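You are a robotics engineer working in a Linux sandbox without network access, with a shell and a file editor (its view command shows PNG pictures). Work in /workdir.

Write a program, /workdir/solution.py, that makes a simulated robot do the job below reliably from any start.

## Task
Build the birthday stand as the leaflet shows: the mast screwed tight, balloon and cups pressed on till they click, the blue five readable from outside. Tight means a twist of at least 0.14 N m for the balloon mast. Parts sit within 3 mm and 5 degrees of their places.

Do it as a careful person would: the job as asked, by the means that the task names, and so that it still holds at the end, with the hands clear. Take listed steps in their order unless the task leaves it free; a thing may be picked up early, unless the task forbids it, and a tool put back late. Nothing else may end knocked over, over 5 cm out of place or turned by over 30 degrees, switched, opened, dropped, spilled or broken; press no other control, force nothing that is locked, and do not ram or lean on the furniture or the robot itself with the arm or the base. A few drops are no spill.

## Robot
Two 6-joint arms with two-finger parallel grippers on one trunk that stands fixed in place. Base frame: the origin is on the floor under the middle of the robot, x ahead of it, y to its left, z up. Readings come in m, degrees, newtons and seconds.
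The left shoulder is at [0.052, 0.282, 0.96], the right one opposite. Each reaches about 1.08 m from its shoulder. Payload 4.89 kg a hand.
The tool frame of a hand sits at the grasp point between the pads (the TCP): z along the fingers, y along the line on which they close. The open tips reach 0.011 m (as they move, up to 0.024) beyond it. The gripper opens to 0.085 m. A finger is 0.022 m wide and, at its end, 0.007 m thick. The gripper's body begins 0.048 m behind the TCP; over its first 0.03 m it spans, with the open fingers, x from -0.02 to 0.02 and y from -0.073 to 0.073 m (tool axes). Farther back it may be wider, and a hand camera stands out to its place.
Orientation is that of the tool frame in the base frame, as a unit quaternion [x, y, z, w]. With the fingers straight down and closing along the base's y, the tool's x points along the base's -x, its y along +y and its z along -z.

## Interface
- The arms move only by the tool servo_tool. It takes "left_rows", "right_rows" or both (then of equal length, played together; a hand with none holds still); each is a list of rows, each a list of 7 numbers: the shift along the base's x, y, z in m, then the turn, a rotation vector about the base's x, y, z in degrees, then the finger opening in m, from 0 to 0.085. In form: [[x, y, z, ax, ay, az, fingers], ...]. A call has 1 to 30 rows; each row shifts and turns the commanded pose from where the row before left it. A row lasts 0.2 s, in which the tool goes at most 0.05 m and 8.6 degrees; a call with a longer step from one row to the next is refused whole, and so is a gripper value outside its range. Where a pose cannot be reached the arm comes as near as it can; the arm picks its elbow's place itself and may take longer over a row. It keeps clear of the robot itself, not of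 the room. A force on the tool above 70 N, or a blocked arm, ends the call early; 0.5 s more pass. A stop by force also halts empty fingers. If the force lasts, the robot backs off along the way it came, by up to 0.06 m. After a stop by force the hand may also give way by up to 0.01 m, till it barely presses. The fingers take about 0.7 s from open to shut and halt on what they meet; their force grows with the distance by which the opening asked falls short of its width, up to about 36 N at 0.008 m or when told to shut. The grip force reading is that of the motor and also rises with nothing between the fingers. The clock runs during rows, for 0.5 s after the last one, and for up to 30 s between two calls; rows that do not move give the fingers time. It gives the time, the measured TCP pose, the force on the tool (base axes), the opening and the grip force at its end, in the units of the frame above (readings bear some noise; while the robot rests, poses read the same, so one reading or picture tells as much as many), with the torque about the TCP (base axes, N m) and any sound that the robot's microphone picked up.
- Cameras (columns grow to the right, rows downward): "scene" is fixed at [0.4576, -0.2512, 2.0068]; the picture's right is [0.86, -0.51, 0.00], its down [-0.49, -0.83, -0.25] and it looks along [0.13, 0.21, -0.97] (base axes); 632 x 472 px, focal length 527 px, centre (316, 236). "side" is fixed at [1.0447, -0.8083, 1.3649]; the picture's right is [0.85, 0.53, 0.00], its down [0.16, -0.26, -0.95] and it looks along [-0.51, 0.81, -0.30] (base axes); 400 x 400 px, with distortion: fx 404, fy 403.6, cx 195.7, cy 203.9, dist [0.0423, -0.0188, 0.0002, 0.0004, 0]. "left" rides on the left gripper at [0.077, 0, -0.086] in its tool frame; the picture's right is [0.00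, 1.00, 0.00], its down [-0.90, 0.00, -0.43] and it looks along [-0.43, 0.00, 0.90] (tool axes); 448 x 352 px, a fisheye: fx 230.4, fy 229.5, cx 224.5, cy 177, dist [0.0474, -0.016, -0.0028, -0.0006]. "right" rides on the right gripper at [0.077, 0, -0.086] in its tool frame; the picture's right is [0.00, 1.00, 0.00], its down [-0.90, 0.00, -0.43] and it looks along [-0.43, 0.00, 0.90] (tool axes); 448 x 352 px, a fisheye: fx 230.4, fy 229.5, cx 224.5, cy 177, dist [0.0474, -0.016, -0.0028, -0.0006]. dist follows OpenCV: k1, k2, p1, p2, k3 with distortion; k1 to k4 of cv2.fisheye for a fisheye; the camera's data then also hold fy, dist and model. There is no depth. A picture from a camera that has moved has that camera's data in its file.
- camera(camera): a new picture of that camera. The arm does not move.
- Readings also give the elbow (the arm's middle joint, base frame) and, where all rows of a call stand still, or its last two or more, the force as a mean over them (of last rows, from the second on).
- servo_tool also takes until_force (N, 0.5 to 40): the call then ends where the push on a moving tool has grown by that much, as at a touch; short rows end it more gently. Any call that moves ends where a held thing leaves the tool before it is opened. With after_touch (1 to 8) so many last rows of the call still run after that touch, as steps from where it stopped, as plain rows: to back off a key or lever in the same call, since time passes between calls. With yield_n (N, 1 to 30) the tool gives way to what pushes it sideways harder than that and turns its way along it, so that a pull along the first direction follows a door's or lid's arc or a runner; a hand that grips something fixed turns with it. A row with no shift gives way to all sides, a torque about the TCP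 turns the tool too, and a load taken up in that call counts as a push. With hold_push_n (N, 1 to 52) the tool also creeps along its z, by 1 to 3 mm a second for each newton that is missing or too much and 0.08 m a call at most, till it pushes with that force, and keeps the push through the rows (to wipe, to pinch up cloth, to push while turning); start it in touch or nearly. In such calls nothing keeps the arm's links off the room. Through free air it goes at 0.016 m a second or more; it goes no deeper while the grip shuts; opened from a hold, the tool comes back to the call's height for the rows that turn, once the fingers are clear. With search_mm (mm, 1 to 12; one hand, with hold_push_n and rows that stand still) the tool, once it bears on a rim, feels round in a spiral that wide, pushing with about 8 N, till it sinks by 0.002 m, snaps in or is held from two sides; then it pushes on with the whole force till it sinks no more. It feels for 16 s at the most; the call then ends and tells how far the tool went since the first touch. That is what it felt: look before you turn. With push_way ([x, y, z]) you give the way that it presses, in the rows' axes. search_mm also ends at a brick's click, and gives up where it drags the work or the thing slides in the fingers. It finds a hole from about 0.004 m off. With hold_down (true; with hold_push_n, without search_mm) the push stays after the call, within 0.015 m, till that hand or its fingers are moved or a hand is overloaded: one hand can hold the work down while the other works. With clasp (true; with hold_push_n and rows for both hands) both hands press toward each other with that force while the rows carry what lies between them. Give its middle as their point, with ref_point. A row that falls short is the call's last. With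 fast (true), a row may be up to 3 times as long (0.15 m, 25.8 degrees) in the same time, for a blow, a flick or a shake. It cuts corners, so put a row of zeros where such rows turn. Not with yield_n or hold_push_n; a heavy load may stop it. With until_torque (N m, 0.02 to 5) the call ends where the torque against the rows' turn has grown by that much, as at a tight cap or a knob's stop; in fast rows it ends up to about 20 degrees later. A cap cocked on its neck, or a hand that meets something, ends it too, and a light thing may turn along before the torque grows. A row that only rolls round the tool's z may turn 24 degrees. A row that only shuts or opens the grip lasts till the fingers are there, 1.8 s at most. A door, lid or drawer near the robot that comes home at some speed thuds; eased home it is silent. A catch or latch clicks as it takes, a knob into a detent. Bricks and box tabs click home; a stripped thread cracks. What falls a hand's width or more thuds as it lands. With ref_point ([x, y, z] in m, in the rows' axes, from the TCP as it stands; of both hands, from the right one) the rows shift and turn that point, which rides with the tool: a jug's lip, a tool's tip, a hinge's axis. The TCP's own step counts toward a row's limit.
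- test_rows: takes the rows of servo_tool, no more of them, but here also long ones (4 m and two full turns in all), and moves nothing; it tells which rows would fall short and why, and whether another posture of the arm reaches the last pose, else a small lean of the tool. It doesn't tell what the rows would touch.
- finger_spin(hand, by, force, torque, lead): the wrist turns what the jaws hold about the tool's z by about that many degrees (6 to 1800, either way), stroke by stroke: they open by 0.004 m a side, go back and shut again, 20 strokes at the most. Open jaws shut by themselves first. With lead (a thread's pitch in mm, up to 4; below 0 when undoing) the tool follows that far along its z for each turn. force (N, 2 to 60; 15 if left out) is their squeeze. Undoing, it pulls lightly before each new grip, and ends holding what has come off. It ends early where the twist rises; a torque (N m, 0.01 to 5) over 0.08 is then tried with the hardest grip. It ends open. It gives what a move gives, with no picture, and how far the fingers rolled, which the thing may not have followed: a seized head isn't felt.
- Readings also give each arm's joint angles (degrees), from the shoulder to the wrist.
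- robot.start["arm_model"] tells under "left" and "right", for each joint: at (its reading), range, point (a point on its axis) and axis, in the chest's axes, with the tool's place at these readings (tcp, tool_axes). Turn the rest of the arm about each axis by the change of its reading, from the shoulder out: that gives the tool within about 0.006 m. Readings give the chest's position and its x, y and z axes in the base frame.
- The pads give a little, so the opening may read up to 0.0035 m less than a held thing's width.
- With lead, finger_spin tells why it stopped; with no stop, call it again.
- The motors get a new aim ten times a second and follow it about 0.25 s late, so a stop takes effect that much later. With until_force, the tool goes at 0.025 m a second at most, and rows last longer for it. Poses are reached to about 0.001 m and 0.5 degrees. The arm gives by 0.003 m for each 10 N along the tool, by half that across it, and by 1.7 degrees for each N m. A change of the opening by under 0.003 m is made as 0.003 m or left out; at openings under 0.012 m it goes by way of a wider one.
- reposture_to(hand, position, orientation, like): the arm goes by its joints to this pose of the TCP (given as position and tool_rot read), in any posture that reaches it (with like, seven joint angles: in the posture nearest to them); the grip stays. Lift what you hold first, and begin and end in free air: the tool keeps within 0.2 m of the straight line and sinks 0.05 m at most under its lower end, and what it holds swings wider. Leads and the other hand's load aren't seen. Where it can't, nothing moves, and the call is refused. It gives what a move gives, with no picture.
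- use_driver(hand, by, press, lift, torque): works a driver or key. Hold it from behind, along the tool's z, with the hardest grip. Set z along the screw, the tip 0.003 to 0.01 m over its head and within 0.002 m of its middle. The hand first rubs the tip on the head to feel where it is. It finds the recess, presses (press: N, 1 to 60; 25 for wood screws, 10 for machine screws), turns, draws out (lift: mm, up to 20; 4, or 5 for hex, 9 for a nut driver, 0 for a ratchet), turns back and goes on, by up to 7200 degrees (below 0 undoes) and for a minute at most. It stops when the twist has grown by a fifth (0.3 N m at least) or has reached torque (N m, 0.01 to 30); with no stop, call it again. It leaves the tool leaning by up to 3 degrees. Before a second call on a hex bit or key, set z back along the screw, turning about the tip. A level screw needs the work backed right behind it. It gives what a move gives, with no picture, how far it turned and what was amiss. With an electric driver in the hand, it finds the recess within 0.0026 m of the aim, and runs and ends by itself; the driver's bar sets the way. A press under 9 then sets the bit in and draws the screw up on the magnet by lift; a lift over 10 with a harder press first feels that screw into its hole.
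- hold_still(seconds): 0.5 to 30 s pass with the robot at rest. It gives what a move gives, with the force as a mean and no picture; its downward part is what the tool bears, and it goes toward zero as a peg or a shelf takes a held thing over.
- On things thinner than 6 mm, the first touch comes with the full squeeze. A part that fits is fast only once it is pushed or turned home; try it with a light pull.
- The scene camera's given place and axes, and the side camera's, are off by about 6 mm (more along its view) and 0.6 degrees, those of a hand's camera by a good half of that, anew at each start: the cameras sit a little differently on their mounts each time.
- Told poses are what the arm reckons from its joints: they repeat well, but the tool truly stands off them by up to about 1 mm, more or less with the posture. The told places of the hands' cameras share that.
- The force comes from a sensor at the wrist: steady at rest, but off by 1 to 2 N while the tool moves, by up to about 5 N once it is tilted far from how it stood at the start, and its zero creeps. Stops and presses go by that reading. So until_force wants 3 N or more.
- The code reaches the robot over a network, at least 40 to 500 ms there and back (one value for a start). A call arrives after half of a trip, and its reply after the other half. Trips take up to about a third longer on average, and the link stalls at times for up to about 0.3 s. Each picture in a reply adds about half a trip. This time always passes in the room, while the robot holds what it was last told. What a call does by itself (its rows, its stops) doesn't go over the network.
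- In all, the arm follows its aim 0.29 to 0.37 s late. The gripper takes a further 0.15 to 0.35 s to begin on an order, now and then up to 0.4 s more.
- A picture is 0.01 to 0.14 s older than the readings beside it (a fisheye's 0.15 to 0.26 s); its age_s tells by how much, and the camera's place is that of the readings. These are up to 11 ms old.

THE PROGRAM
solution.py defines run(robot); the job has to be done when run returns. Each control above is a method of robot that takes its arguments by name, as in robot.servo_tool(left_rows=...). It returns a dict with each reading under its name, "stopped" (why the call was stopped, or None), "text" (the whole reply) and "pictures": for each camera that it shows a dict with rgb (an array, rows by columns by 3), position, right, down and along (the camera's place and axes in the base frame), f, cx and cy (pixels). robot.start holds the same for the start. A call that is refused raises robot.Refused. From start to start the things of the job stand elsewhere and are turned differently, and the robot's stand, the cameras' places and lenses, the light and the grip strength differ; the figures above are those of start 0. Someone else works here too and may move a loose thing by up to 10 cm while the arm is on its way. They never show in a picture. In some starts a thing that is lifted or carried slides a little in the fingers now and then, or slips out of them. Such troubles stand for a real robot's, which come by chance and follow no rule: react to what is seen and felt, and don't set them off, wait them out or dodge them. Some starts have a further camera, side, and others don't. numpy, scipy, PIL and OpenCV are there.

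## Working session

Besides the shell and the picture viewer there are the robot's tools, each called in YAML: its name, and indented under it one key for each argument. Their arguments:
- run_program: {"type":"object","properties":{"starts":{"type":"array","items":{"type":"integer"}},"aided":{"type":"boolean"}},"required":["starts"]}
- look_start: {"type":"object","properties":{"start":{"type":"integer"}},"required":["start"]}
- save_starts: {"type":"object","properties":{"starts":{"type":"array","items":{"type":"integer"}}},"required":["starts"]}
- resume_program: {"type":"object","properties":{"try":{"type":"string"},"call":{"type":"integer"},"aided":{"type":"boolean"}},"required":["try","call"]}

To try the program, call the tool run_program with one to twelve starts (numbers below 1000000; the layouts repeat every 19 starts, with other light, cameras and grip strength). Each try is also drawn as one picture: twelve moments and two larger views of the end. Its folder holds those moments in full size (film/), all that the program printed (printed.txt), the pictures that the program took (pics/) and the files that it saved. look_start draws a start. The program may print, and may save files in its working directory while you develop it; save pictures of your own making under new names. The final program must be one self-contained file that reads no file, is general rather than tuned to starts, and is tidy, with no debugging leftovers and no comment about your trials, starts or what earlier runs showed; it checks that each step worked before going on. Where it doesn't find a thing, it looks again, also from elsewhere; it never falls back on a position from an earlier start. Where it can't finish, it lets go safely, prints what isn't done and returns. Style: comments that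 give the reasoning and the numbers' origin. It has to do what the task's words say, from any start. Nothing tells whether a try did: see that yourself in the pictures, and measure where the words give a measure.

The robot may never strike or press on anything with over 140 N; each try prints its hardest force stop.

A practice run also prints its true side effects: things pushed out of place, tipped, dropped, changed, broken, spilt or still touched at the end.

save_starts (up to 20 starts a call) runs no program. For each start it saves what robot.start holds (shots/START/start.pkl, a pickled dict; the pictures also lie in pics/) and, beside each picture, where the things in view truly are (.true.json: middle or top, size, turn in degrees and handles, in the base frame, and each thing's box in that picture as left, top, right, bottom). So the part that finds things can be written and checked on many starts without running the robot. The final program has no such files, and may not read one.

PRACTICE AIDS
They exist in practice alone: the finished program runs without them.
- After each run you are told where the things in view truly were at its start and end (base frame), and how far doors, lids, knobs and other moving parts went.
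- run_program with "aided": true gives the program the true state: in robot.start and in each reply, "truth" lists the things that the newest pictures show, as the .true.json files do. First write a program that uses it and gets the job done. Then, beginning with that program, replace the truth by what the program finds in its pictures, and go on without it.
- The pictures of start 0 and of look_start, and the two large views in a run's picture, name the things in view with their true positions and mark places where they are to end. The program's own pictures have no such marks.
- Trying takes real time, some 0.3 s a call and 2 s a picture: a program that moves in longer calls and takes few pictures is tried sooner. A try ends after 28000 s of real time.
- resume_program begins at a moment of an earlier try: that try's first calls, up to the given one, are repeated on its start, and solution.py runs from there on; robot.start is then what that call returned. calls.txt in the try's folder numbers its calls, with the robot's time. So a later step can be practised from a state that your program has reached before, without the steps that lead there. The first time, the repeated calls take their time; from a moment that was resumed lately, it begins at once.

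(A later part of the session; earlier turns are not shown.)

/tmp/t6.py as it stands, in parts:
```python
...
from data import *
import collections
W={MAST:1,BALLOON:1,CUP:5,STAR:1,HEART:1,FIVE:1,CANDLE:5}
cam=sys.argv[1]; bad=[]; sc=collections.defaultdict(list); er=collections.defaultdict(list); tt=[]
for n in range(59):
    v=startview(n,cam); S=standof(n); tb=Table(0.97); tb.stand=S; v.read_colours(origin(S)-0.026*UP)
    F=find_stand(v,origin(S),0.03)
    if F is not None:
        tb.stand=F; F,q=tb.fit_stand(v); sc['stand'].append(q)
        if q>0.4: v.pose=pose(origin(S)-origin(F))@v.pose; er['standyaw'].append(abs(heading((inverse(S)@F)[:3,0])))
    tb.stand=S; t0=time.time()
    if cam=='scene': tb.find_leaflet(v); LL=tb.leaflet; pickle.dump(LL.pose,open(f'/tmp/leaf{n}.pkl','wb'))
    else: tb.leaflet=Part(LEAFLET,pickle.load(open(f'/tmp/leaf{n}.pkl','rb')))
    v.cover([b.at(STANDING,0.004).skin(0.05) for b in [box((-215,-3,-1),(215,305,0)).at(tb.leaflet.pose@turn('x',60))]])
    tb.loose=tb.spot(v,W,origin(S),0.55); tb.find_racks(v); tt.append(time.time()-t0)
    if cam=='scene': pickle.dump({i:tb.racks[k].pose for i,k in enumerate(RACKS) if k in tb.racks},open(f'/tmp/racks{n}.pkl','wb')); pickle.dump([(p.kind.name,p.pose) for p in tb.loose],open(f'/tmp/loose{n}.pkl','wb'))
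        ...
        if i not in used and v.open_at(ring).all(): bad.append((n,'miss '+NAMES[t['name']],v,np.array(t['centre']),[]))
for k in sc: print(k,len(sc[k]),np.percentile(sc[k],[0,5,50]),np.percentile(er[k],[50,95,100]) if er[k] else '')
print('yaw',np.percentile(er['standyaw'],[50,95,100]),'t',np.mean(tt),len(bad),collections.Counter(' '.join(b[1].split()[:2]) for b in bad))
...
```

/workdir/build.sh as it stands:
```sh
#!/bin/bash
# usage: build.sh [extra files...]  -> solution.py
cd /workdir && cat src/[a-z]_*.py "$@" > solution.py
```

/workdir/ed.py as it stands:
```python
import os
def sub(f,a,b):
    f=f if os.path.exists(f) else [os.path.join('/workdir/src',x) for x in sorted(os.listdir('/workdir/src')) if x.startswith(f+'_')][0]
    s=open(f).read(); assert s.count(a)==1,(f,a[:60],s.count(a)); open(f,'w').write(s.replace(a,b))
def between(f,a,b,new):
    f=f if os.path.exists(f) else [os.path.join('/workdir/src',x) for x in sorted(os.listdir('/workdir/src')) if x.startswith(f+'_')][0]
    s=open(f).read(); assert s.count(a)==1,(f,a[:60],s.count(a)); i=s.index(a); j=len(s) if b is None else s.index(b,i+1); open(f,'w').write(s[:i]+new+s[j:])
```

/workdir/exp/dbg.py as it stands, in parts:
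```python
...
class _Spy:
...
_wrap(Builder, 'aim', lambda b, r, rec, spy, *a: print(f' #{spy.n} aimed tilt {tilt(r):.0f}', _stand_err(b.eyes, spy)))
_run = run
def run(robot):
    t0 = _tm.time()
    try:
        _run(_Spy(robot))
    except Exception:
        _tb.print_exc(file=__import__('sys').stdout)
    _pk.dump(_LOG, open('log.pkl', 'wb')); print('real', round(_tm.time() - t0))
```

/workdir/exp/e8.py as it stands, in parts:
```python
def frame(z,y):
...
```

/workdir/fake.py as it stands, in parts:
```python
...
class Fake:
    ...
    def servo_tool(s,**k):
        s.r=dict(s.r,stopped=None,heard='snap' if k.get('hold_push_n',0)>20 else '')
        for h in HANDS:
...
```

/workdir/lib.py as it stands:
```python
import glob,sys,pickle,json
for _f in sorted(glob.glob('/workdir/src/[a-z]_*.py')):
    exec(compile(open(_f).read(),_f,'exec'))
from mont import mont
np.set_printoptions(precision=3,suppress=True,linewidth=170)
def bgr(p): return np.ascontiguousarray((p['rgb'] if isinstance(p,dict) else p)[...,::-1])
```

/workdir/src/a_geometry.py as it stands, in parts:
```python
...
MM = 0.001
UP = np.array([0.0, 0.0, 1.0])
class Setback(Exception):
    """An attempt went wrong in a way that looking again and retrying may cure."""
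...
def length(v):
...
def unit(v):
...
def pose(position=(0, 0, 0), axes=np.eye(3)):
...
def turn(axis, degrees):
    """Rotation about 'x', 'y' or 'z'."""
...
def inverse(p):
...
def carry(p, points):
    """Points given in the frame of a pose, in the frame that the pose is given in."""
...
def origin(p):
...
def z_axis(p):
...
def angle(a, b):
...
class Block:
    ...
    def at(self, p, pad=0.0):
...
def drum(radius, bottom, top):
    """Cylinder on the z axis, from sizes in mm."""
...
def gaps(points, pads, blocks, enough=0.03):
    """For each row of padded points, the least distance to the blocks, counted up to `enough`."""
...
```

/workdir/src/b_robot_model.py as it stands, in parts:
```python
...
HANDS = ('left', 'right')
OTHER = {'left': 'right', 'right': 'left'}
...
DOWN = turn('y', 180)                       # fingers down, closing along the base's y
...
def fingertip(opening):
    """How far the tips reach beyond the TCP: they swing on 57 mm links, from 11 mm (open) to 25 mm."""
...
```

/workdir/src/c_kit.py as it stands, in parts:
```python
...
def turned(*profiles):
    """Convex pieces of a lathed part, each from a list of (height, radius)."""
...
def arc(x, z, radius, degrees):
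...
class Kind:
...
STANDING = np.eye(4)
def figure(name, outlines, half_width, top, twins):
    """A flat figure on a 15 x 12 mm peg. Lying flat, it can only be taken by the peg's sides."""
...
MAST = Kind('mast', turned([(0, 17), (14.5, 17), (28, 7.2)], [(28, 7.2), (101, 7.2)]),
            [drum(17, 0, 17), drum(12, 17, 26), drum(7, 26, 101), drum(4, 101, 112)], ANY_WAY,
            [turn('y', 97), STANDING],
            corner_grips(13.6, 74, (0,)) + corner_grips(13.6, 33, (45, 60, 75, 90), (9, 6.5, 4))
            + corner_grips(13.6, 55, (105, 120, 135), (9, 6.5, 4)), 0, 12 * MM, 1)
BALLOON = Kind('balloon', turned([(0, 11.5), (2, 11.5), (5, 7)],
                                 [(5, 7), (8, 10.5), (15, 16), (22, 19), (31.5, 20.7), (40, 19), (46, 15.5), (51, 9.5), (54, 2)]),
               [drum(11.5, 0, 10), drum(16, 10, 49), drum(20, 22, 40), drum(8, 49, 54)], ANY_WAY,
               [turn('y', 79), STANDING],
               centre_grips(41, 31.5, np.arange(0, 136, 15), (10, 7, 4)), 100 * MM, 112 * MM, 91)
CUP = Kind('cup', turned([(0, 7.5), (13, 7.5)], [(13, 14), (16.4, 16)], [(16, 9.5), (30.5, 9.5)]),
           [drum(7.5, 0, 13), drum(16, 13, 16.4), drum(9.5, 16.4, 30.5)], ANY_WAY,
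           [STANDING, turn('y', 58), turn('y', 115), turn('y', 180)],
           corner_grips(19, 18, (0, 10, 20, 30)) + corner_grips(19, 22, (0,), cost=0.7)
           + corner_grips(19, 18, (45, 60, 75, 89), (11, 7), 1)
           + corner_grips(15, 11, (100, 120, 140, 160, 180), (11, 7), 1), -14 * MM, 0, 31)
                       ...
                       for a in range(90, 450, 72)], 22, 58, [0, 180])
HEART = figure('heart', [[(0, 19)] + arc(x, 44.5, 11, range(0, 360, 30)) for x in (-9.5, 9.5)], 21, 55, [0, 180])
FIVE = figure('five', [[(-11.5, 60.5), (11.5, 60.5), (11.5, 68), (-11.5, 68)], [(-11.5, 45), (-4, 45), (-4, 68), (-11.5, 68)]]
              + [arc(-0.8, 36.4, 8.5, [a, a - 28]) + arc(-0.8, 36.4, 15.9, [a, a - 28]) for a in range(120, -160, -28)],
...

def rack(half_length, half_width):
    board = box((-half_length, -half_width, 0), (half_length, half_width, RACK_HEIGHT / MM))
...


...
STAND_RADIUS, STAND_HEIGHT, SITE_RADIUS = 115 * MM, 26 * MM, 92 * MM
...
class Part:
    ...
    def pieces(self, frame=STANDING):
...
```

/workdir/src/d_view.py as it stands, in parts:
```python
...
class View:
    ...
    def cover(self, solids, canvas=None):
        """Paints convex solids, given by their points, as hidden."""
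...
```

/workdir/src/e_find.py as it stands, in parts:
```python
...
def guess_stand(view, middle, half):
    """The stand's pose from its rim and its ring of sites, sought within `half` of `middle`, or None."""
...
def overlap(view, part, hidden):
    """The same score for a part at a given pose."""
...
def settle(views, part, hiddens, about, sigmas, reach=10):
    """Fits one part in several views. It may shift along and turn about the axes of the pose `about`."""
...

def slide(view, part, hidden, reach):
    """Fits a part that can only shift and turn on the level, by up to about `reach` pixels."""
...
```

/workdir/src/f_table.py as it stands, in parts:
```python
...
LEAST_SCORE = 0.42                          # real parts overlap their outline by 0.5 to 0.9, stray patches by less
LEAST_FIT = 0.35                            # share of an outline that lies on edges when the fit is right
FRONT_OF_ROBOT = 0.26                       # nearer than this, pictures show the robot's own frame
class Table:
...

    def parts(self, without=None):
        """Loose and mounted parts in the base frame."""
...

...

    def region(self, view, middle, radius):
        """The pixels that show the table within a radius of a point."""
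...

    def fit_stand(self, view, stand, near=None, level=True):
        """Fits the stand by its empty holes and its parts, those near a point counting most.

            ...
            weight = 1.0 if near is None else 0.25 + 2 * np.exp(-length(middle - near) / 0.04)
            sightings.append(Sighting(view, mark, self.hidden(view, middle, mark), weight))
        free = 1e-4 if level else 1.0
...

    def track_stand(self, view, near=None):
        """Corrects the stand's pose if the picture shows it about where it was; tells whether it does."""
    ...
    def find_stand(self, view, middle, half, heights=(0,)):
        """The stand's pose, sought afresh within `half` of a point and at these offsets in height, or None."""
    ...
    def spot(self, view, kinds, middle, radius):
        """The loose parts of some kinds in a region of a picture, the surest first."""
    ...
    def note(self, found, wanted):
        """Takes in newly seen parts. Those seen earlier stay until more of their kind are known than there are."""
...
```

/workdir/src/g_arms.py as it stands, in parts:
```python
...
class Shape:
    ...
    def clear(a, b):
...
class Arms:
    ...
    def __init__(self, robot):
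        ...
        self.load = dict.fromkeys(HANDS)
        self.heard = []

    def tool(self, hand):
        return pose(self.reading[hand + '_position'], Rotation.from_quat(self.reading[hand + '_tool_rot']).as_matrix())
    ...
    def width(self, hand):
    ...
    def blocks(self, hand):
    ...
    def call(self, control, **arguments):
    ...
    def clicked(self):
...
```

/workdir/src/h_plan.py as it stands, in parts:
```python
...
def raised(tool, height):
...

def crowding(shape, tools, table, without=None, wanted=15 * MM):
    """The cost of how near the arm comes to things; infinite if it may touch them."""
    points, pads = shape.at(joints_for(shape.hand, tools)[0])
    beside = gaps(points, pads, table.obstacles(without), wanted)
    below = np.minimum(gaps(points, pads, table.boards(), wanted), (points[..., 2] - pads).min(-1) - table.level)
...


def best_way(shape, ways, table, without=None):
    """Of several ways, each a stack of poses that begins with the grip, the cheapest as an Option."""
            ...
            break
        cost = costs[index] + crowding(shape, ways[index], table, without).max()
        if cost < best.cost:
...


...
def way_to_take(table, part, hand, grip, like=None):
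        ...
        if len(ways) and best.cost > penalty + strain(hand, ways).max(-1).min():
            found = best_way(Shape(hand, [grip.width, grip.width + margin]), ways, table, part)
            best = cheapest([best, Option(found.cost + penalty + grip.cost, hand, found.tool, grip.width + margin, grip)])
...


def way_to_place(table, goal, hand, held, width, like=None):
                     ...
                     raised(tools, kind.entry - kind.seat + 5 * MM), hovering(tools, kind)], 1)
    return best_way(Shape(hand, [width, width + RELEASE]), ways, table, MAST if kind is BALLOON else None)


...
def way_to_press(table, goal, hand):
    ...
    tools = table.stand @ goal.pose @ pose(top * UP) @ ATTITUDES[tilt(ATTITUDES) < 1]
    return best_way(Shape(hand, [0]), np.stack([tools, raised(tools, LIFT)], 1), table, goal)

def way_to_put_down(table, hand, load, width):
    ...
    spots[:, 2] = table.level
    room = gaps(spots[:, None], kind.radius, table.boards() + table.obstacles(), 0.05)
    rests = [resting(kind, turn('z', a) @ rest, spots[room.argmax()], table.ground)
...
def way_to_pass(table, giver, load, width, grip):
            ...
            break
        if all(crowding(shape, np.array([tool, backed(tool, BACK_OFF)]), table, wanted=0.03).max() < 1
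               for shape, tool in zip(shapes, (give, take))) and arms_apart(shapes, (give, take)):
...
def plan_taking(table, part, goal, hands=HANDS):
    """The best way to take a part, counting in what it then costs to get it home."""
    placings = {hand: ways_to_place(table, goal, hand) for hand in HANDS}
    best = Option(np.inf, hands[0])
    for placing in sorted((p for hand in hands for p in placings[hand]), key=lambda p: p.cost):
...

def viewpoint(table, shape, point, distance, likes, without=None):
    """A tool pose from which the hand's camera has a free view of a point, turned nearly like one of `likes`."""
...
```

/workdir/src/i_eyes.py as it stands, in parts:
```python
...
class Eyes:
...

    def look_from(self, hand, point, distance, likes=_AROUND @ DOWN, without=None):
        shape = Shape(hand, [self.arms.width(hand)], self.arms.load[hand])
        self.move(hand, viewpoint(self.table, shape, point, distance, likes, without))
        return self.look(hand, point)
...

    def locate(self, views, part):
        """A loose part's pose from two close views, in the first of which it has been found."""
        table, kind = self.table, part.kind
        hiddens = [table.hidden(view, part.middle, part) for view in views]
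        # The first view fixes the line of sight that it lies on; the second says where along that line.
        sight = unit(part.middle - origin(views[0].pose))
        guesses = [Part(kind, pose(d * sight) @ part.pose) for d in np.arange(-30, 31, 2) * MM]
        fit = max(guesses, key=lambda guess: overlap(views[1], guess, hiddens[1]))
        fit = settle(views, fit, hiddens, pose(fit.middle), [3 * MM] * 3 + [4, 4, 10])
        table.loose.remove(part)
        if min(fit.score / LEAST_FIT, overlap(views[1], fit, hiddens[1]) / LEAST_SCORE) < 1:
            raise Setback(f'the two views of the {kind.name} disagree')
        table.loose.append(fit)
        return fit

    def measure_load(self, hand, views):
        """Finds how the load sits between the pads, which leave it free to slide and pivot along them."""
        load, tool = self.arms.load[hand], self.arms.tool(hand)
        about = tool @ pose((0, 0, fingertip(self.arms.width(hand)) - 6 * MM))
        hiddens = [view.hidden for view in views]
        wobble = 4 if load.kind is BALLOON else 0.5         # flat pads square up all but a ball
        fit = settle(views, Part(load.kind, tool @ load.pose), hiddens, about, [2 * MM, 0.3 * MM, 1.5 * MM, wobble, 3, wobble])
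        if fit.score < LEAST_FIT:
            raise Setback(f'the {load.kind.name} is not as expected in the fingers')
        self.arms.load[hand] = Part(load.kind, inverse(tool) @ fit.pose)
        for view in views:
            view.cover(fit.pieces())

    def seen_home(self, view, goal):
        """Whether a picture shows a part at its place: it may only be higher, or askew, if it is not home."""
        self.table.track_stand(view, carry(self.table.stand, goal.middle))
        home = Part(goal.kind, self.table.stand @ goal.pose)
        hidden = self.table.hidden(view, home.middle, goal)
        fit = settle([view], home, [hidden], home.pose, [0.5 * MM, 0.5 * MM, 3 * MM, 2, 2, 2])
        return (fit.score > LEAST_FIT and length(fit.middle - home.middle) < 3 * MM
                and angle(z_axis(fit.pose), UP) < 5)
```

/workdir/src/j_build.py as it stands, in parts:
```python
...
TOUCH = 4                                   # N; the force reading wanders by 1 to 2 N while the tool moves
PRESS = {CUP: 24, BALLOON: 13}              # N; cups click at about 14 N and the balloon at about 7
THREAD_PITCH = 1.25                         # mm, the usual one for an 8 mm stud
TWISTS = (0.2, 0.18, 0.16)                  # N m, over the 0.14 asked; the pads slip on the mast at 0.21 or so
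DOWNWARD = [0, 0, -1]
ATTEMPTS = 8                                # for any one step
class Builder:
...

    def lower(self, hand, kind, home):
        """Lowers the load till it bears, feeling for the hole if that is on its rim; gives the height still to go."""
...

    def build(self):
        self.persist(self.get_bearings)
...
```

View /workdir/v/a.png

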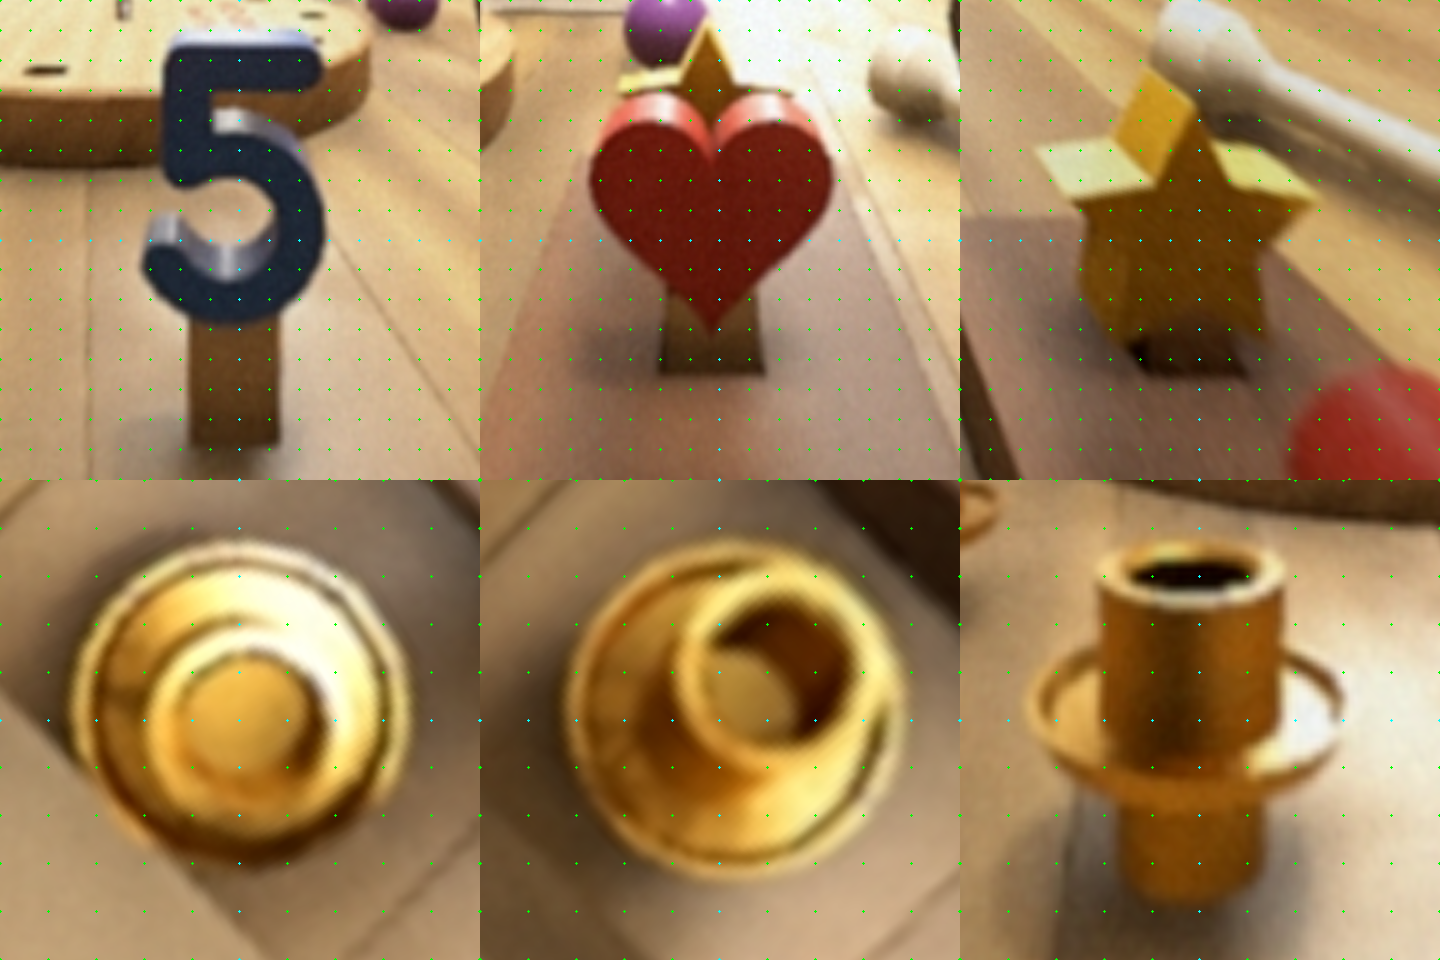

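```bash
cd /workdir; python3 - <<'E'
from ed import *
sub('a','import collections\n','import collections\nimport copy\n')
between('c',"FIVE = figure('five'","def rack(","""FIVE_STROKE = [(11, 64), (-7.8, 64), (-8, 47.2)] + arc(-0.8, 36.7, 12.1, range(98, -161, -32))     # 7.5 mm wide
FIVE = figure('five', [arc(*a, 3.75, range(0, 360, 45)) + arc(*b, 3.75, range(0, 360, 45))
                       for a, b in zip(FIVE_STROKE, FIVE_STROKE[1:])], 16, 68, [0])


""")
sub('c',"arc(x, 44.5, 11, range(0, 360, 30)) for x in (-9.5, 9.5)]","arc(x, 44.5, 10.7, range(0, 360, 20)) for x in (-10, 10)]")
sub('c',"CUP = Kind('cup', turned([(0, 7.5), (13, 7.5)], [(13, 14), (16.4, 16)], [(16, 9.5), (30.5, 9.5)]),",
 "# The cup's polished rims look wider in a picture than they are.\nCUP = Kind('cup', turned([(0, 7.5), (13, 7.5)], [(13, 14), (16.4, 16.9)], [(16, 9.5), (30.5, 9.8)]),")
# without -> a copy of the record
between('f','    def parts(self','    def region(','''    def without(self, *parts):
        """The same record, short of some loose or mounted parts."""
        rest = copy.copy(self)
        rest.loose, rest.mounted = ([p for p in group if p not in parts] for group in (self.loose, self.mounted))
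        return rest

    def parts(self):
        """Loose and mounted parts in the base frame."""
        return self.loose + [Part(part.kind, self.stand @ part.pose) for part in self.mounted]

    def boards(self):
        """The flat things that parts stand in, over which the fingertips have to work closely."""
        return ([drum(STAND_RADIUS / MM, -STAND_HEIGHT / MM, 0).at(self.stand)]
                + [block for rack in self.racks.values() for block in rack.blocks()])

    def obstacles(self):
        """All else to keep clear of. What only the scene camera has placed is given more room."""
        return ([drum(4, 0, 12).at(self.stand)] + self.leaflet.blocks(pad=12 * MM)
                + [block for part in self.loose for block in part.blocks(pad=2 * MM)]
                + [block for part in self.mounted for block in part.blocks(self.stand)])

    def hidden(self, view, point):
        """The pixels in which something nearer may hide a thing at the point."""
        eye = origin(view.pose)
        canvas = view.hidden.copy()
        for part in self.parts():
            if length(part.middle - eye) < length(point - eye):
                view.cover(part.pieces(), canvas)
        return cv2.dilate(canvas, np.ones((3, 3), np.uint8))

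''')
sub('f',"self.hidden(view, middle, mark)","self.without(mark).hidden(view, middle)")
s=open('src/h_plan.py').read()
s=s.replace("table, without=None, wanted","table, wanted").replace("table.obstacles(without)","table.obstacles()").replace("def best_way(shape, ways, table, without=None)","def best_way(shape, ways, table)")
s=s.replace("ways[index], table, without)","ways[index], table)").replace("ways, table, part)","ways, table.without(part))").replace("ways, table, MAST if kind is BALLOON else None)","ways, table)").replace("1), table, goal)","1), table.without(goal))")
s=s.replace('''    placings = {hand: ways_to_place(table, goal, hand) for hand in HANDS}
''','''    table = table.without(part)
    placings = {hand: ways_to_place(table, goal, hand) for hand in HANDS}
''')
s=s.replace("likes, without=None):","likes, subject=None):").replace("gaps(sight, 0, table.obstacles())","gaps(sight, 0, table.without(subject).obstacles())")
open('src/h_plan.py','w').write(s)
sub('i',"likes=_AROUND @ DOWN, without=None):","likes=_AROUND @ DOWN, subject=None):")
sub('i',"likes, without))","likes, subject))")
between('i','    def locate(',None,'''    def locate(self, views, part):
        """A loose part's pose from two close views, in the first of which it has been found."""
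        table, kind = self.table, part.kind
        table.loose.remove(part)
        hiddens = [table.hidden(view, part.middle) for view in views]
        # It may lean, or rest on something else than was thought: the first view only fixes the
        # line of sight that it lies on, and the second says where along that line it is.
        sight = unit(part.middle - origin(views[0].pose))
        other = max((Part(kind, pose(d * sight) @ part.pose) for d in np.arange(-30, 31, 2) * MM),
                    key=lambda guess: overlap(views[1], guess, hiddens[1]))
        fit = likelier(settle(views, part, hiddens, pose(part.middle), [2 * MM, 2 * MM, 0.5 * MM, 0.5, 0.5, 8]),
                       settle(views, other, hiddens, pose(other.middle), [2 * MM, 2 * MM, 2 * MM, 7, 7, 8]))
        if fit.score < LEAST_FIT or overlap(views[1], fit, hiddens[1]) < LEAST_OVERLAP:
            raise Setback(f'the two views of the {kind.name} disagree')
        table.loose.append(fit)
        return fit

    def measure_load(self, hand, views):
        """Finds how the load sits between the pads, which leave it free to slide and pivot along them."""
        load, tool = self.arms.load[hand], self.arms.tool(hand)
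        part, hiddens = Part(load.kind, tool @ load.pose), [view.hidden for view in views]
        about = tool @ pose((0, 0, fingertip(self.arms.width(hand)) - 6 * MM))
        wobble = 2 if load.kind is BALLOON else 0.3         # flat pads square up all but a ball
        fit = likelier(settle(views, part, hiddens, about, [1.2 * MM, 0.3 * MM, 0.7 * MM, wobble, 1, wobble], 6),
                       settle(views, part, hiddens, about, [4 * MM, 0.3 * MM, 4 * MM, wobble, 6, wobble], 20))
        if fit.score > LEAST_FIT:
            self.arms.load[hand] = Part(load.kind, inverse(tool) @ fit.pose)
        for view in views:
            view.cover(self.arms.load[hand].pieces(tool))

    def seen_home(self, view, goal):
        """Whether a picture shows a part at its place rather than higher up, askew or not at all."""
        self.table.track_stand(view, carry(self.table.stand, goal.middle))
        home = Part(goal.kind, self.table.stand @ goal.pose)
        hiddens = [self.table.without(goal).hidden(view, home.middle)]
        fit = likelier(settle([view], home, hiddens, home.pose, [0.6 * MM, 0.6 * MM, 0.4 * MM, 1, 1, 1], 4),
                       settle([view], home, hiddens, home.pose, [0.6 * MM, 0.6 * MM, 5 * MM, 3, 3, 2], 14))
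        return (fit.score > LEAST_FIT and length(fit.middle - home.middle) < 3 * MM
                and angle(z_axis(fit.pose), UP) < 5)
''')
sub('e','def slide(','''def likelier(usual, unusual):
    """Of two fits, the one with more freedom is only believed if it is plainly better."""
    return unusual if unusual.score > usual.score + 0.07 else usual


def slide(''')
sub('f',"LEAST_FIT =","LEAST_OVERLAP = 0.3                         # of colour and outline, where much of a part is in shade or glare\nLEAST_FIT =")
between('j','    def lower(self','    def build(self','''    def push(self, hand, force, **options):
        """Presses straight down with a force, then takes the push off again."""
        arms = self.arms
        arms.rest(hand, 4, hold_push_n=force, push_way=DOWNWARD, **options)
        for _ in range(5):
            excess = arms.force(hand)[2] - arms.unloaded
            if excess < 2.5:
                break
            arms.play(hand, [[0, 0, excess / STIFFNESS, 0, 0, 0]])

    def touch_down(self, hand, tool):
        """Comes straight down to a pose, or to where something is met on the way."""
        self.arms.unloaded = self.arms.force(hand)[2]       # the reading's zero depends on how the tool is turned
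        self.arms.line(hand, raised(tool, -3 * MM), 2 * MM, until_force=TOUCH)

    def insert(self, hand, kind, home):
        """Lowers the load into its seat, feeling for it if need be; tells whether it went home."""
        arms, depth = self.arms, kind.entry - kind.seat

        def short():
            return origin(arms.tool(hand) - home)[2]

        arms.line(hand, raised(home, depth + HOVER / 2))
        arms.line(hand, raised(home, depth + 4 * MM), 8 * MM)
        arms.heard.clear()
        self.touch_down(hand, home)
        if depth - 2 * MM > short() > (6 if kind is MAST else 2) * MM:     # in, but held up by friction
            self.push(hand, 8)
        if short() > depth - 4.5 * MM:                                      # on the rim
            self.push(hand, 8, search_mm=4)
        if short() > depth - 4 * MM:
            arms.shift(hand, HOVER * UP)
            raise Setback(f'the {kind.name} did not find its seat')
        if kind is MAST:
            return self.screw(hand)
        for force in PRESSES.get(kind, ()):
            if not arms.clicked():
                self.push(hand, force)
        return arms.clicked() if kind in PRESSES else short() < 2 * MM

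    def press_home(self, hand, goal):
        """Presses on a part with the shut fingertips; tells whether it clicked or is down at its height."""
        way = self.feasible(way_to_press(self.table, goal, hand), f'press on the {goal.kind.name}')
        self.arms.set_fingers(hand, 0.0)
        self.eyes.move(hand, raised(way.tool, LIFT))
        self.touch_down(hand, way.tool)
        self.push(hand, PRESSES.get(goal.kind, [8])[-1])
        home = self.arms.clicked() or origin(self.arms.tool(hand) - way.tool)[2] < 1.2 * MM
        self.arms.line(hand, raised(way.tool, BACK_OFF))
        return home

    def screw(self, hand):
        """Spins the mast down; tells whether the twist at the wrist then reached one of those asked for."""
        for twist in TWISTS:
            reply = self.arms.call('finger_spin', hand=hand, by=540, force=15, torque=twist, lead=THREAD_PITCH)
            self.arms.order[hand] = self.arms.width(hand)
            if 'torque asked for' in (reply['stopped'] or ''):
                return True
        return False

    def mount(self, goal):
        arms, table, kind = self.arms, self.table, goal.kind
        hand = self.holder() or self.take(goal)
        if way_to_place(table, goal, hand, arms.load[hand].pose, arms.width(hand)).cost == np.inf:
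            hand = self.hand_over(hand, goal)
        self.eyes.park([OTHER[hand]])
        done = self.insert(hand, kind, self.aim(hand, goal))
        self.let_go(hand)
        table.mounted.append(goal)
        seen = self.eyes.seen_home(self.eyes.look(hand, origin(table.stand)), goal)
        if not done and kind is not MAST:
            done = self.press_home(hand, goal)
        print('MOUNTED', kind.name, done, seen)
        if not done:
            table.mounted.remove(goal)
            raise Setback(f'the {kind.name} is not home')

''')
between('j','PRESS = {','THREAD_PITCH','''PRESSES = {CUP: (30, 40), BALLOON: (13, 20)}    # N; cups click at 14 to 22 N, the balloon at about 7
STIFFNESS = 2500                            # N/m, of arm and servo together when pressing down
''')
between('j','TWISTS = ','DOWNWARD','''# N m for each turn and a half; the mast is home after three and a half. All are over the 0.14 asked
# for, and the last allow for a weak grip: at full strength the pads slip at a little over 0.2.
TWISTS = (0.2, 0.2, 0.2, 0.18, 0.16)
''')
sub('g',"        self.heard = []\n","        self.heard = []\n        self.unloaded = 0.0\n")
s=open('/tmp/t6.py').read()
s=s.replace('''    F=find_stand(v,origin(S),0.03)
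    if F is not None:
        tb.stand=F; F,q=tb.fit_stand(v); sc['stand'].append(q)
        if q>0.4:''','''    F=guess_stand(v,origin(S),0.03)
    if F is not None:
        F,q=tb.fit_stand(v,F); sc['stand'].append(q); sc['nostand'].append(tb.fit_stand(v,F@turn('z',18))[1])
        if q>0.3:''').replace("    v.cover([b.at(STANDING,0.004)","    0 and v.cover([b.at(STANDING,0.004)").replace("tb.loose=tb.spot(v,W,origin(S),0.55)","tb.note(tb.spot(v,W,origin(S),0.55),W)").replace("LL=tb.leaflet;","LL=tb.leaflet; sc['leaf'].append(LL.score);").replace("[0,5,50]),","[0,5,50,100]),")
open('/tmp/t6.py','w').write(s)
E
python3 /tmp/t11.py 014 | cut -c1-120; timeout 550 python3 /tmp/t6.py scene
```

```text
45 locate mast 0.75  (array([-0.3,  0.8, -0.2]), -0.3, 126) 0.1s
58 measure_load mast 0.42  (array([0.1, 0.3, 1. ]), -1.2, -164) 0.0s
66 measure_load mast 0.35  (array([-0.4,  0.9, -0.3]), -0.1, -164) 0.0s
74 measure_load mast 0.39  (array([0. , 0.5, 0.6]), -1.0, -164) 0.0s
82 measure_load mast 0.39  (array([0.1, 0.6, 0.7]), -0.7, -164) 0.0s
90 measure_load mast 0.36  (array([-1. ,  1. , -0.2]), -0.6, -163) 0.0s
98 measure_load mast 0.36  (array([-0.9,  0.9, -0. ]), -0.3, -163) 0.0s
106 measure_load mast 0.45  (array([ 0.5, -0.5,  0.3]), -1.6, -163) 0.0s
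117 measure_load mast 0.54  (array([-0.1,  1.4,  0.4]), 0.8, -169) 0.0s
126 seen_home mast 0.55 True (array([ 0.4,  0.7, -0.1]), 1.2, -39) 0.1s
139 locate balloon 0.76  (array([-1.9, -0.3,  0.6]), -0.2, -89) 0.0s
148 measure_load balloon 0.64  (array([-2.9,  1.7,  0.2]), 2.0, -85) 0.0s
156 seen_home balloon 0.64 True (array([ 0.9, -0.5,  2. ]), 0.6, -25) 0.1s
169 locate cup 0.71  (array([0.7, 1.3, 0.3]), 0.0, -155) 0.0s
179 measure_load cup 0.85  (array([ 1.1,  0.9, -0.8]), 0.6, -108) 0.0s
188 seen_home cup 0.71 False (array([0.4, 2. , 2.3]), -4.0, 27) 0.1s
3 racks 1
6 racks 1
13 racks 1
27 racks 1
38 racks 1
stand 59 [0.    0.844 0.93  0.974] 
nostand 59 [0.    0.037 0.049 0.072] 
leaf 59 [0.538 0.555 0.721 0.932] 
mast 58 [0.621 0.727 0.797 0.868] [ 6.13   9.836 15.717]
balloon 59 [0.806 0.828 0.893 0.938] [ 2.679  6.021 14.05 ]
cup 261 [0.527 0.706 0.833 0.95 ] [ 2.19   5.636 11.217]
star 57 [0.489 0.537 0.655 0.753] [1.892 5.199 8.854]
heart 54 [0.598 0.678 0.77  0.853] [1.986 5.063 9.624]
five 56 [0.647 0.675 0.808 0.904] [ 1.765  5.269 10.975]
candle 279 [0.512 0.605 0.684 0.818] [ 3.345  6.859 11.163]
yaw [  0.375   1.159 143.427] t 3.575595944614734 2 Counter({'FALSE cup': 1, 'miss star': 1})
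```

View /workdir/v/a.png

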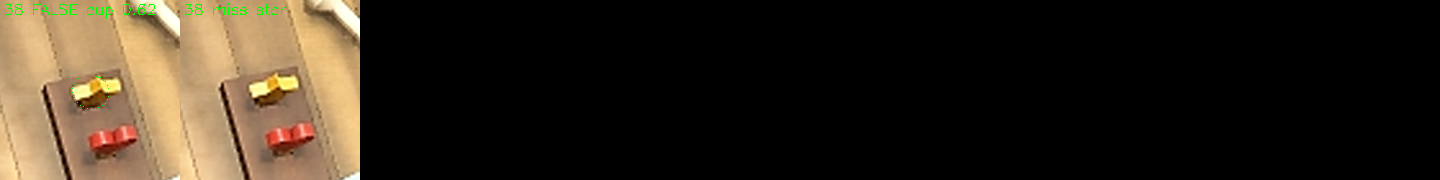

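```bash
cd /workdir; python3 - <<'E'
from ed import *
between('exp/dbg.py','_run = run',None,'''_run = run
_print, _lines = print, []
def print(*a):
    s = ' '.join(map(str, a)).replace('the force on the tool changed by as much as was asked; the c', 'TOUCH').replace('it sank and bears again, or is held from two sides; the comm', 'SANK'); _lines.append(s)
def run(robot):
    t0 = _tm.time()
    try:
        _run(_Spy(robot))
    except Exception:
        _print(_tb.format_exc()[-700:])
    _pk.dump(_LOG, open('log.pkl', 'wb')); open('dbg.txt', 'w').write('\\n'.join(_lines) + '\\n')
    _print(sum(s.startswith('Trying') for s in _lines), 'retries;', _lines[-1][:150], '; real', round(_tm.time() - t0))
''')
E
./build.sh exp/dbg.py; timeout 550 python3 fake.py 4; grep -c MOUNTED /tmp/dbg.txt; grep Trying /tmp/dbg.txt
```

```text
8 retries; Not done: ['cup', 'cup', 'cup', 'star', 'heart', 'five', 'candle', 'candle', 'candle', 'candle', 'candle'] ; real 61
4
Trying again: no cup is to be seen.
Trying again: no cup is to be seen.
Trying again: no cup is to be seen.
Trying again: no cup is to be seen.
Trying again: no cup is to be seen.
Trying again: no cup is to be seen.
Trying again: no cup is to be seen.
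Trying again: no cup is to be seen.
```

run_program:
  starts: [0]
  aided: true

```text
start 0: the program ran to its end; ended at 802 s after 403 calls; force stops 0; side effects: none; picture: runs/017_start0/film.png
truly, at the start (base frame, m): birthday stand middle [0.69, 0.016, 0.989], turned 43.0 degrees; birthday candle middle [0.391, 0.056, 1.021], turned -45.0 degrees; birthday candle middle [0.431, 0.095, 1.021], turned -45.0 degrees; birthday candle middle [0.47, 0.135, 1.021], turned -45.0 degrees; birthday candle middle [0.51, 0.175, 1.021], turned -45.0 degrees; birthday candle middle [0.549, 0.214, 1.021], turned -45.0 degrees; wooden five middle [0.533, -0.152, 1.004], turned -55.0 degrees; wooden heart middle [0.727, -0.214, 1.003], turned -45.0 degrees; wooden star middle [0.762, -0.178, 1.004], turned -45.0 degrees; candle cup middle [0.501, -0.013, 0.985], turned 125.0 degrees; candle cup middle [0.571, 0.289, 0.985], turned 2.0 degrees; candle cup middle [0.375, 0.134, 0.985], turned 155.0 degrees; candle cup middle [0.349, 0.015, 0.985], turned 149.0 degrees; candle cup middle [0.485, -0.093, 0.985], turned -36.0 degrees; balloon mast middle [0.873, -0.215, 0.982], turned -50.0 degrees; wooden balloon middle [0.865, -0.052, 0.989], turned -43.0 degrees
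truly, at the end (base frame, m): birthday stand middle [0.689, 0.016, 0.989], turned 43.0 degrees; birthday candle middle [0.391, 0.056, 1.021], turned -45.0 degrees; birthday candle middle [0.431, 0.095, 1.021], turned -45.0 degrees; birthday candle middle [0.47, 0.135, 1.021], turned -45.0 degrees; birthday candle middle [0.51, 0.175, 1.021], turned -45.0 degrees; birthday candle middle [0.549, 0.214, 1.021], turned -45.0 degrees; wooden five middle [0.533, -0.152, 1.004], turned -55.0 degrees; wooden heart middle [0.727, -0.214, 1.003], turned -45.0 degrees; wooden star middle [0.762, -0.178, 1.004], turned -45.0 degrees; candle cup middle [0.606, -0.022, 0.998], turned 10.0 degrees; candle cup middle [0.7, -0.075, 0.998], turned -162.0 degrees; candle cup middle [0.627, 0.084, 0.997], turned -148.0 degrees; candle cup middle [0.734, 0.096, 0.998], turned -56.0 degrees; candle cup middle [0.779, -0.002, 0.997], turned -73.0 degrees; balloon mast middle [0.689, 0.016, 1.052], turned 114.0 degrees; wooden balloon middle [0.689, 0.016, 1.123], turned 117.0 degrees
8 retries; Not done: ['star', 'heart', 'five', 'candle', 'candle', 'candle', 'candle', 'candle'] ; real 451
```

```bash
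cd /workdir; grep -v "until_force': 6" runs/017_start0/dbg.txt | sed "s/'hold_push_n'/push/; s/'until_force': 4/uf/; s/'hand.*'torque'//" | cut -c1-130 | head -90
```

```text
#3 t4 survey mas82 bal86 cup89 cup87 cup82 cup76 cup75 sta56 hea77 fiv79 can67 can65 can63 can62 can60 2 stand [-2.2  5.9] -0.3
calibrated 0.9694707066503732 stand [-0.   0.9] 0.1 {'scene': array([ 4.9, -0.1,  0. ]), 'left': array([ 1.7,  1.3, -0.4]), 'right
#35 t62 survey mas82 bal87 cup92 cup87 cup81 cup76 cup74 sta59 hea77 fiv79 can65 can63 can63 can62 can59 2 stand [-0.   0.9] 0.1
 #40 confirm mast 0.52 err [ 1.3  0.5 -0.1] tilt 97.0/97 yaw 79/-50.0
 #45 locate 0.73 err [-0.3  0.9 -0. ] tilt 96.6/97 yaw 76/-50.0
 #58 in right moved [-0.2  0.4  1. ] 0.6 err [-0.4  0.5 -0.3] tilt 50.3/50 yaw 89/-106.0
 #69 in left moved [-0.3 -0.6 -0.1] 0.3 err [ 0.4  1.2 -0.3] tilt 0.2/1 yaw -17/123.0
 #69 aimed tilt 0 stand [0.6 1. ] 0.2
   #72 t132 l {uf} p[0.691  0.0174 1.0984] F[0.1, 0.5, 0.7] w0.0136  TOUCH 
   #73 t171 l {: 0.2, 'lead': 1.25} p[0.6909 0.0174 1.0971] F[-0.1, 0.5, 0.2] w0.0212   540.0
   #74 t218 l {: 0.2, 'lead': 1.25} p[0.6906 0.0173 1.0959] F[0.1, 0.3, 0.0] w0.0212  the twist at the wrist rose to the torque as
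 #78 seen_home True err [ 0.8  1.2 -0.5] tilt 0.0/0 yaw 43/114.0 stand [0.8 1.2] 0.2
MOUNTED mast True True
#81 t227 survey bal88 cup90 cup87 cup79 cup76 cup73 sta57 hea78 fiv79 can64 can63 can62 can62 can60 2 stand [0.8 1.2] 0.2
 #86 confirm balloon 0.81 err [-2.4  0.4  1.1] tilt 79.0/79 yaw -132/-43.0
 #91 locate 0.76 err [-1.9 -0.3  0.6] tilt 78.8/79 yaw -132/-43.0
 #100 in right moved [-1.5  1.5 -1.4] 3.2 err [-2.3 -0.4  0. ] tilt 3.1/1 yaw 13/102.0
 #100 aimed tilt 45 stand [0.1 0.6] 0.0
   #103 t269 r {uf} p[0.683  0.0146 1.1511] F[-0.4, -0.9, -0.6] w0.0407  TOUCH 
   #104 t274 r {push: 8, 'search_mm': 4} p[0.6815 0.0127 1.139 ] F[-0.4, -1.7, -0.9] w0.0407 snap SANK 
 #108 seen_home True err [ 0.8  1.1 -0.5] tilt 0.0/0 yaw 43/117.0 stand [0.8 1.1] 0.1
MOUNTED balloon True True
#111 t284 survey cup90 cup87 cup80 cup76 cup73 sta58 hea78 fiv79 can65 can63 can62 can62 can59 2 stand [0.8 1.1] 0.1
 #116 confirm cup 0.79 err [ 0.8  1.  -0.3] tilt 0.0/0 yaw 0/149.0
 #120 locate 0.74 err [-0.4  1.8  0.1] tilt 0.2/0 yaw 1/149.0
 #130 in left moved [1.5 0.1 0.2] 0.0 err [1.9 1.4 0.1] tilt 0.2/1 yaw 16/-57.0
 #130 aimed tilt 0 stand [1.5 1. ] 0.1
   #133 t324 l {uf} p[0.7352 0.0971 1.0375] F[0.6, 0.8, 0.7] w0.0189  TOUCH 
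   #134 t333 l {push: 8, 'search_mm': 4} p[0.7351 0.0965 1.0291] F[-0.6, -0.8, 1.6] w0.0189  SANK 
   #135 t334 l {push: 30} p[0.735  0.0967 1.0229] F[-3.4, 1.2, 22.9] w0.0189 snap  
 #142 seen_home True err [ 1.   1.  -1.3] tilt 0.0/1 yaw 151/-56.0 stand [1.1 0.7] -0.2
MOUNTED cup True True
#145 t347 survey cup87 cup78 cup76 cup74 sta56 hea77 fiv79 can64 can63 can62 can61 can60 2 stand [1.1 0.7] -0.2
 #151 confirm cup 0.70 err [-0.8  1.2 -0.3] tilt 0.0/0 yaw 0/155.0
 #156 locate 0.67 err [-1.6  1.1  0.4] tilt 0.1/0 yaw 4/155.0
 #166 in right moved [ 0.3 -0.3 -0.2] 0.0 err [-1.8 -0.1 -0.3] tilt 0.3/1 yaw 178/-149.0
 #166 aimed tilt 0 stand [-1.3  0.7] 0.2
   #169 t388 r {uf} p[0.6258 0.0841 1.0382] F[0.9, -1.5, 1.0] w0.0189  TOUCH 
   #170 t391 r {push: 8, 'search_mm': 4} p[0.6254 0.0834 1.0298] F[2.0, -0.9, 0.6] w0.0189  SANK 
   #171 t392 r {push: 30} p[0.6255 0.0833 1.0222] F[-0.7, -2.6, 20.5] w0.0189 snap  
 #177 seen_home True err [-1.4  0.5 -0.3] tilt 0.0/0 yaw -137/-148.0 stand [-1.2  0.6] 0.4
MOUNTED cup True True
#180 t406 survey cup81 cup76 cup74 sta58 hea78 fiv79 can65 can64 can63 can60 can60 2 stand [-1.2  0.6] 0.4
 #185 confirm cup 0.78 err [ 0.8  2.6 -0.3] tilt 0.0/0 yaw 0/125.0
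 #190 locate 0.60 err [0.9 1.7 0.6] tilt 0.1/0 yaw 2/125.0
 #200 in left moved [ 0.7 -0.2 -3.3] 0.4 err [-0.4  0.1 -3.2] tilt 0.1/0 yaw -109/13.0
 #200 aimed tilt 0 stand [0.3 2.2] 0.1
   #203 t447 l {uf} p[ 0.6073 -0.0201  1.0403] F[-0.1, 0.5, 1.3] w0.0196  TOUCH 
   #204 t448 l {push: 8} p[ 0.6072 -0.0202  1.0402] F[-0.6, 1.3, 8.8] w0.0196   
   #206 t456 l {push: 8, 'search_mm': 4} p[ 0.6058 -0.0251  1.0343] F[0.4, 0.2, 1.3] w0.0196  SANK 
   #207 t458 l {push: 30} p[ 0.6058 -0.0251  1.0296] F[-2.4, 1.7, 24.6] w0.0196   
   #210 t461 l {push: 40} p[ 0.6058 -0.0256  1.0286] F[-3.9, 2.4, 35.9] w0.0196   
 #217 seen_home False err [ 0.9  2.5 -7.3] tilt 0.0/7 yaw -65/10.0 stand [0. 2.] 0.4
   #222 t479 l {uf} p[ 0.6064 -0.0211  1.0446] F[0.5, 0.8, 1.6] w0.0  TOUCH 
   #223 t480 l {push: 40} p[ 0.607  -0.0191  1.0372] F[-1.3, 8.9, 26.6] w0.0 snap  
MOUNTED cup True False
#230 t490 survey cup76 cup73 sta57 hea78 fiv80 can65 can64 can62 can62 can60 2 stand [0. 2.] 0.4
 #235 confirm cup 0.76 err [ 0.6  0.7 -0.3] tilt 0.0/0 yaw 0/2.0
 #240 locate 0.67 err [1.  1.5 0.3] tilt 0.1/0 yaw 3/2.0
 #250 in left moved [-1.  -0.4 -0.6] 0.0 err [-0.   1.2 -1. ] tilt 0.3/0 yaw -127/-158.0
 #250 aimed tilt 0 stand [0.1 1.9] 0.1
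   #253 t530 l {uf} p[ 0.701  -0.0743  1.0388] F[-0.1, -0.4, 0.5] w0.0191  TOUCH 
   #254 t539 l {push: 8, 'search_mm': 4} p[ 0.7    -0.0736  1.0299] F[-1.7, 0.9, 1.3] w0.0189  SANK 
   #255 t541 l {push: 30} p[ 0.6997 -0.0743  1.0233] F[-1.9, -1.0, 21.2] w0.0189 snap  
 #261 seen_home True err [ 0.1  1.3 -1.3] tilt 0.0/0 yaw 7/-162.0 stand [0.4 1.7] -0.3
MOUNTED cup True True
#265 t555 survey cup74 sta57 hea77 fiv79 can64 can63 can62 can62 can59 2 stand [0.4 1.7] -0.3
 #270 confirm cup 0.76 err [-1.5 -0.8 -0.3] tilt 0.0/0 yaw 0/-36.0
 #275 locate 0.61 err [-1.5 -0.6 -0.3] tilt 0.0/0 yaw -1/-36.0
 #285 in right moved [-1.1  0.5 -0.3] 0.2 err [-0.5 -0.4 -1.4] tilt 0.2/0 yaw 109/-73.0
 #285 aimed tilt 10 stand [-0.9  0.3] -0.2
   #288 t592 r {uf} p[ 0.7797 -0.0048  1.0389] F[2.1, -1.0, 1.3] w0.0189  TOUCH 
   #289 t595 r {push: 8, 'search_mm': 4} p[ 0.7806 -0.0057  1.0309] F[1.8, -0.4, 1.8] w0.0189  SANK 
   #290 t596 r {push: 30} p[ 0.7805 -0.0054  1.0235] F[0.2, -0.3, 22.3] w0.0189 snap  
 #297 seen_home False err [-1.1  0.3 -0.3] tilt 0.0/0 yaw 79/-73.0 stand [-1.4  0.1] -0.1
MOUNTED cup True False
#300 t609 survey sta58 hea77 fiv79 can64 can63 can62 can61 can59 2 stand [-1.4  0.1] -0.1
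 #305 confirm star 0.69 err [-0.7  0.1 -0.5] tilt 0.0/0 yaw 134/-45.0
Trying again: the two views of the star disagree.
#313 t635 survey sta58 hea77 fiv80 can63 can63 can61 can60 can60 2 stand [-1.4  0.1] -0.1
 #318 confirm star 0.70 err [-0.6  0.2 -0.5] tilt 0.0/0 yaw 134/-45.0
Trying again: the two views of the star disagree.
#326 t658 survey sta58 hea77 fiv79 can65 can64 can63 can61 can60 2 stand [-1.4  0.1] -0.1
 #331 confirm star 0.69 err [-0.8  0.2 -0.5] tilt 0.0/0 yaw 135/-45.0
Trying again: the two views of the star disagree.
#339 t683 survey sta57 hea78 fiv79 can63 can63 can62 can61 can60 2 stand [-1.4  0.1] -0.1
 #344 confirm star 0.70 err [-0.6  0.4 -0.5] tilt 0.0/0 yaw 134/-45.0
Trying again: the two views of the star disagree.
#352 t707 survey sta57 hea77 fiv80 can64 can64 can63 can61 can59 2 stand [-1.4  0.1] -0.1
 #357 confirm star 0.69 err [-0.7  0.5 -0.5] tilt 0.0/0 yaw 134/-45.0
```

```bash
cd /workdir; python3 /tmp/t11.py 017 310 200 297 190 130 166 100 217 285 | cut -c1-120 | tail -24 | head -18
```

```text
108 seen_home balloon 0.61 True (array([0.8, 1. , 0.1]), 0.7, -74) 0.1s
120 locate cup 0.74  (array([-0.4,  1.8,  0.1]), 0.2, -148) 0.0s
130 measure_load cup 0.89  (array([1.9, 1.3, 0.1]), -0.8, 73) 0.0s
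142 seen_home cup 0.77 True (array([ 2. ,  1.5, -3.3]), 1.9, -153) 0.0s
156 locate cup 0.67  (array([-1.6,  1.1,  0.4]), 0.1, -151) 0.0s
166 measure_load cup 0.63  (array([-2.1, -0. , -1.2]), 0.9, -33) 0.0s
177 seen_home cup 0.83 True (array([-2. ,  0.6, -1. ]), 0.8, 12) 0.1s
190 locate cup 0.60  (array([0.9, 1.7, 0.6]), 0.1, -123) 0.0s
200 measure_load cup 0.93  (array([-0.4,  0.1, -3.2]), 0.1, -122) 0.0s
217 seen_home cup 0.76 False (array([-0.5, -0.4, -3.4]), 1.2, -74) 0.1s
240 locate cup 0.67  (array([1. , 1.5, 0.3]), 0.1, 1) 0.0s
250 measure_load cup 0.92  (array([-0.4,  0.7, -1.9]), 1.2, 31) 0.0s
261 seen_home cup 0.86 True (array([-0.1,  0.8, -2.2]), 1.1, 169) 0.1s
275 locate cup 0.61  (array([-1.5, -0.6, -0.3]), 0.0, 35) 0.0s
285 measure_load cup 0.87  (array([-0.4, -0.8, -2.2]), 1.2, -178) 0.0s
297 seen_home cup 0.84 False (array([-0.5, -1.2, -4. ]), 4.7, 152) 0.1s
310 locate star 0.61 SETBACK (array([-0.4,  0.7, -1.4]), 1.8, -179) 0.0s
323 locate star 0.62 SETBACK (array([-0.3,  0.4, -0.9]), 1.6, -180) 0.0s
```

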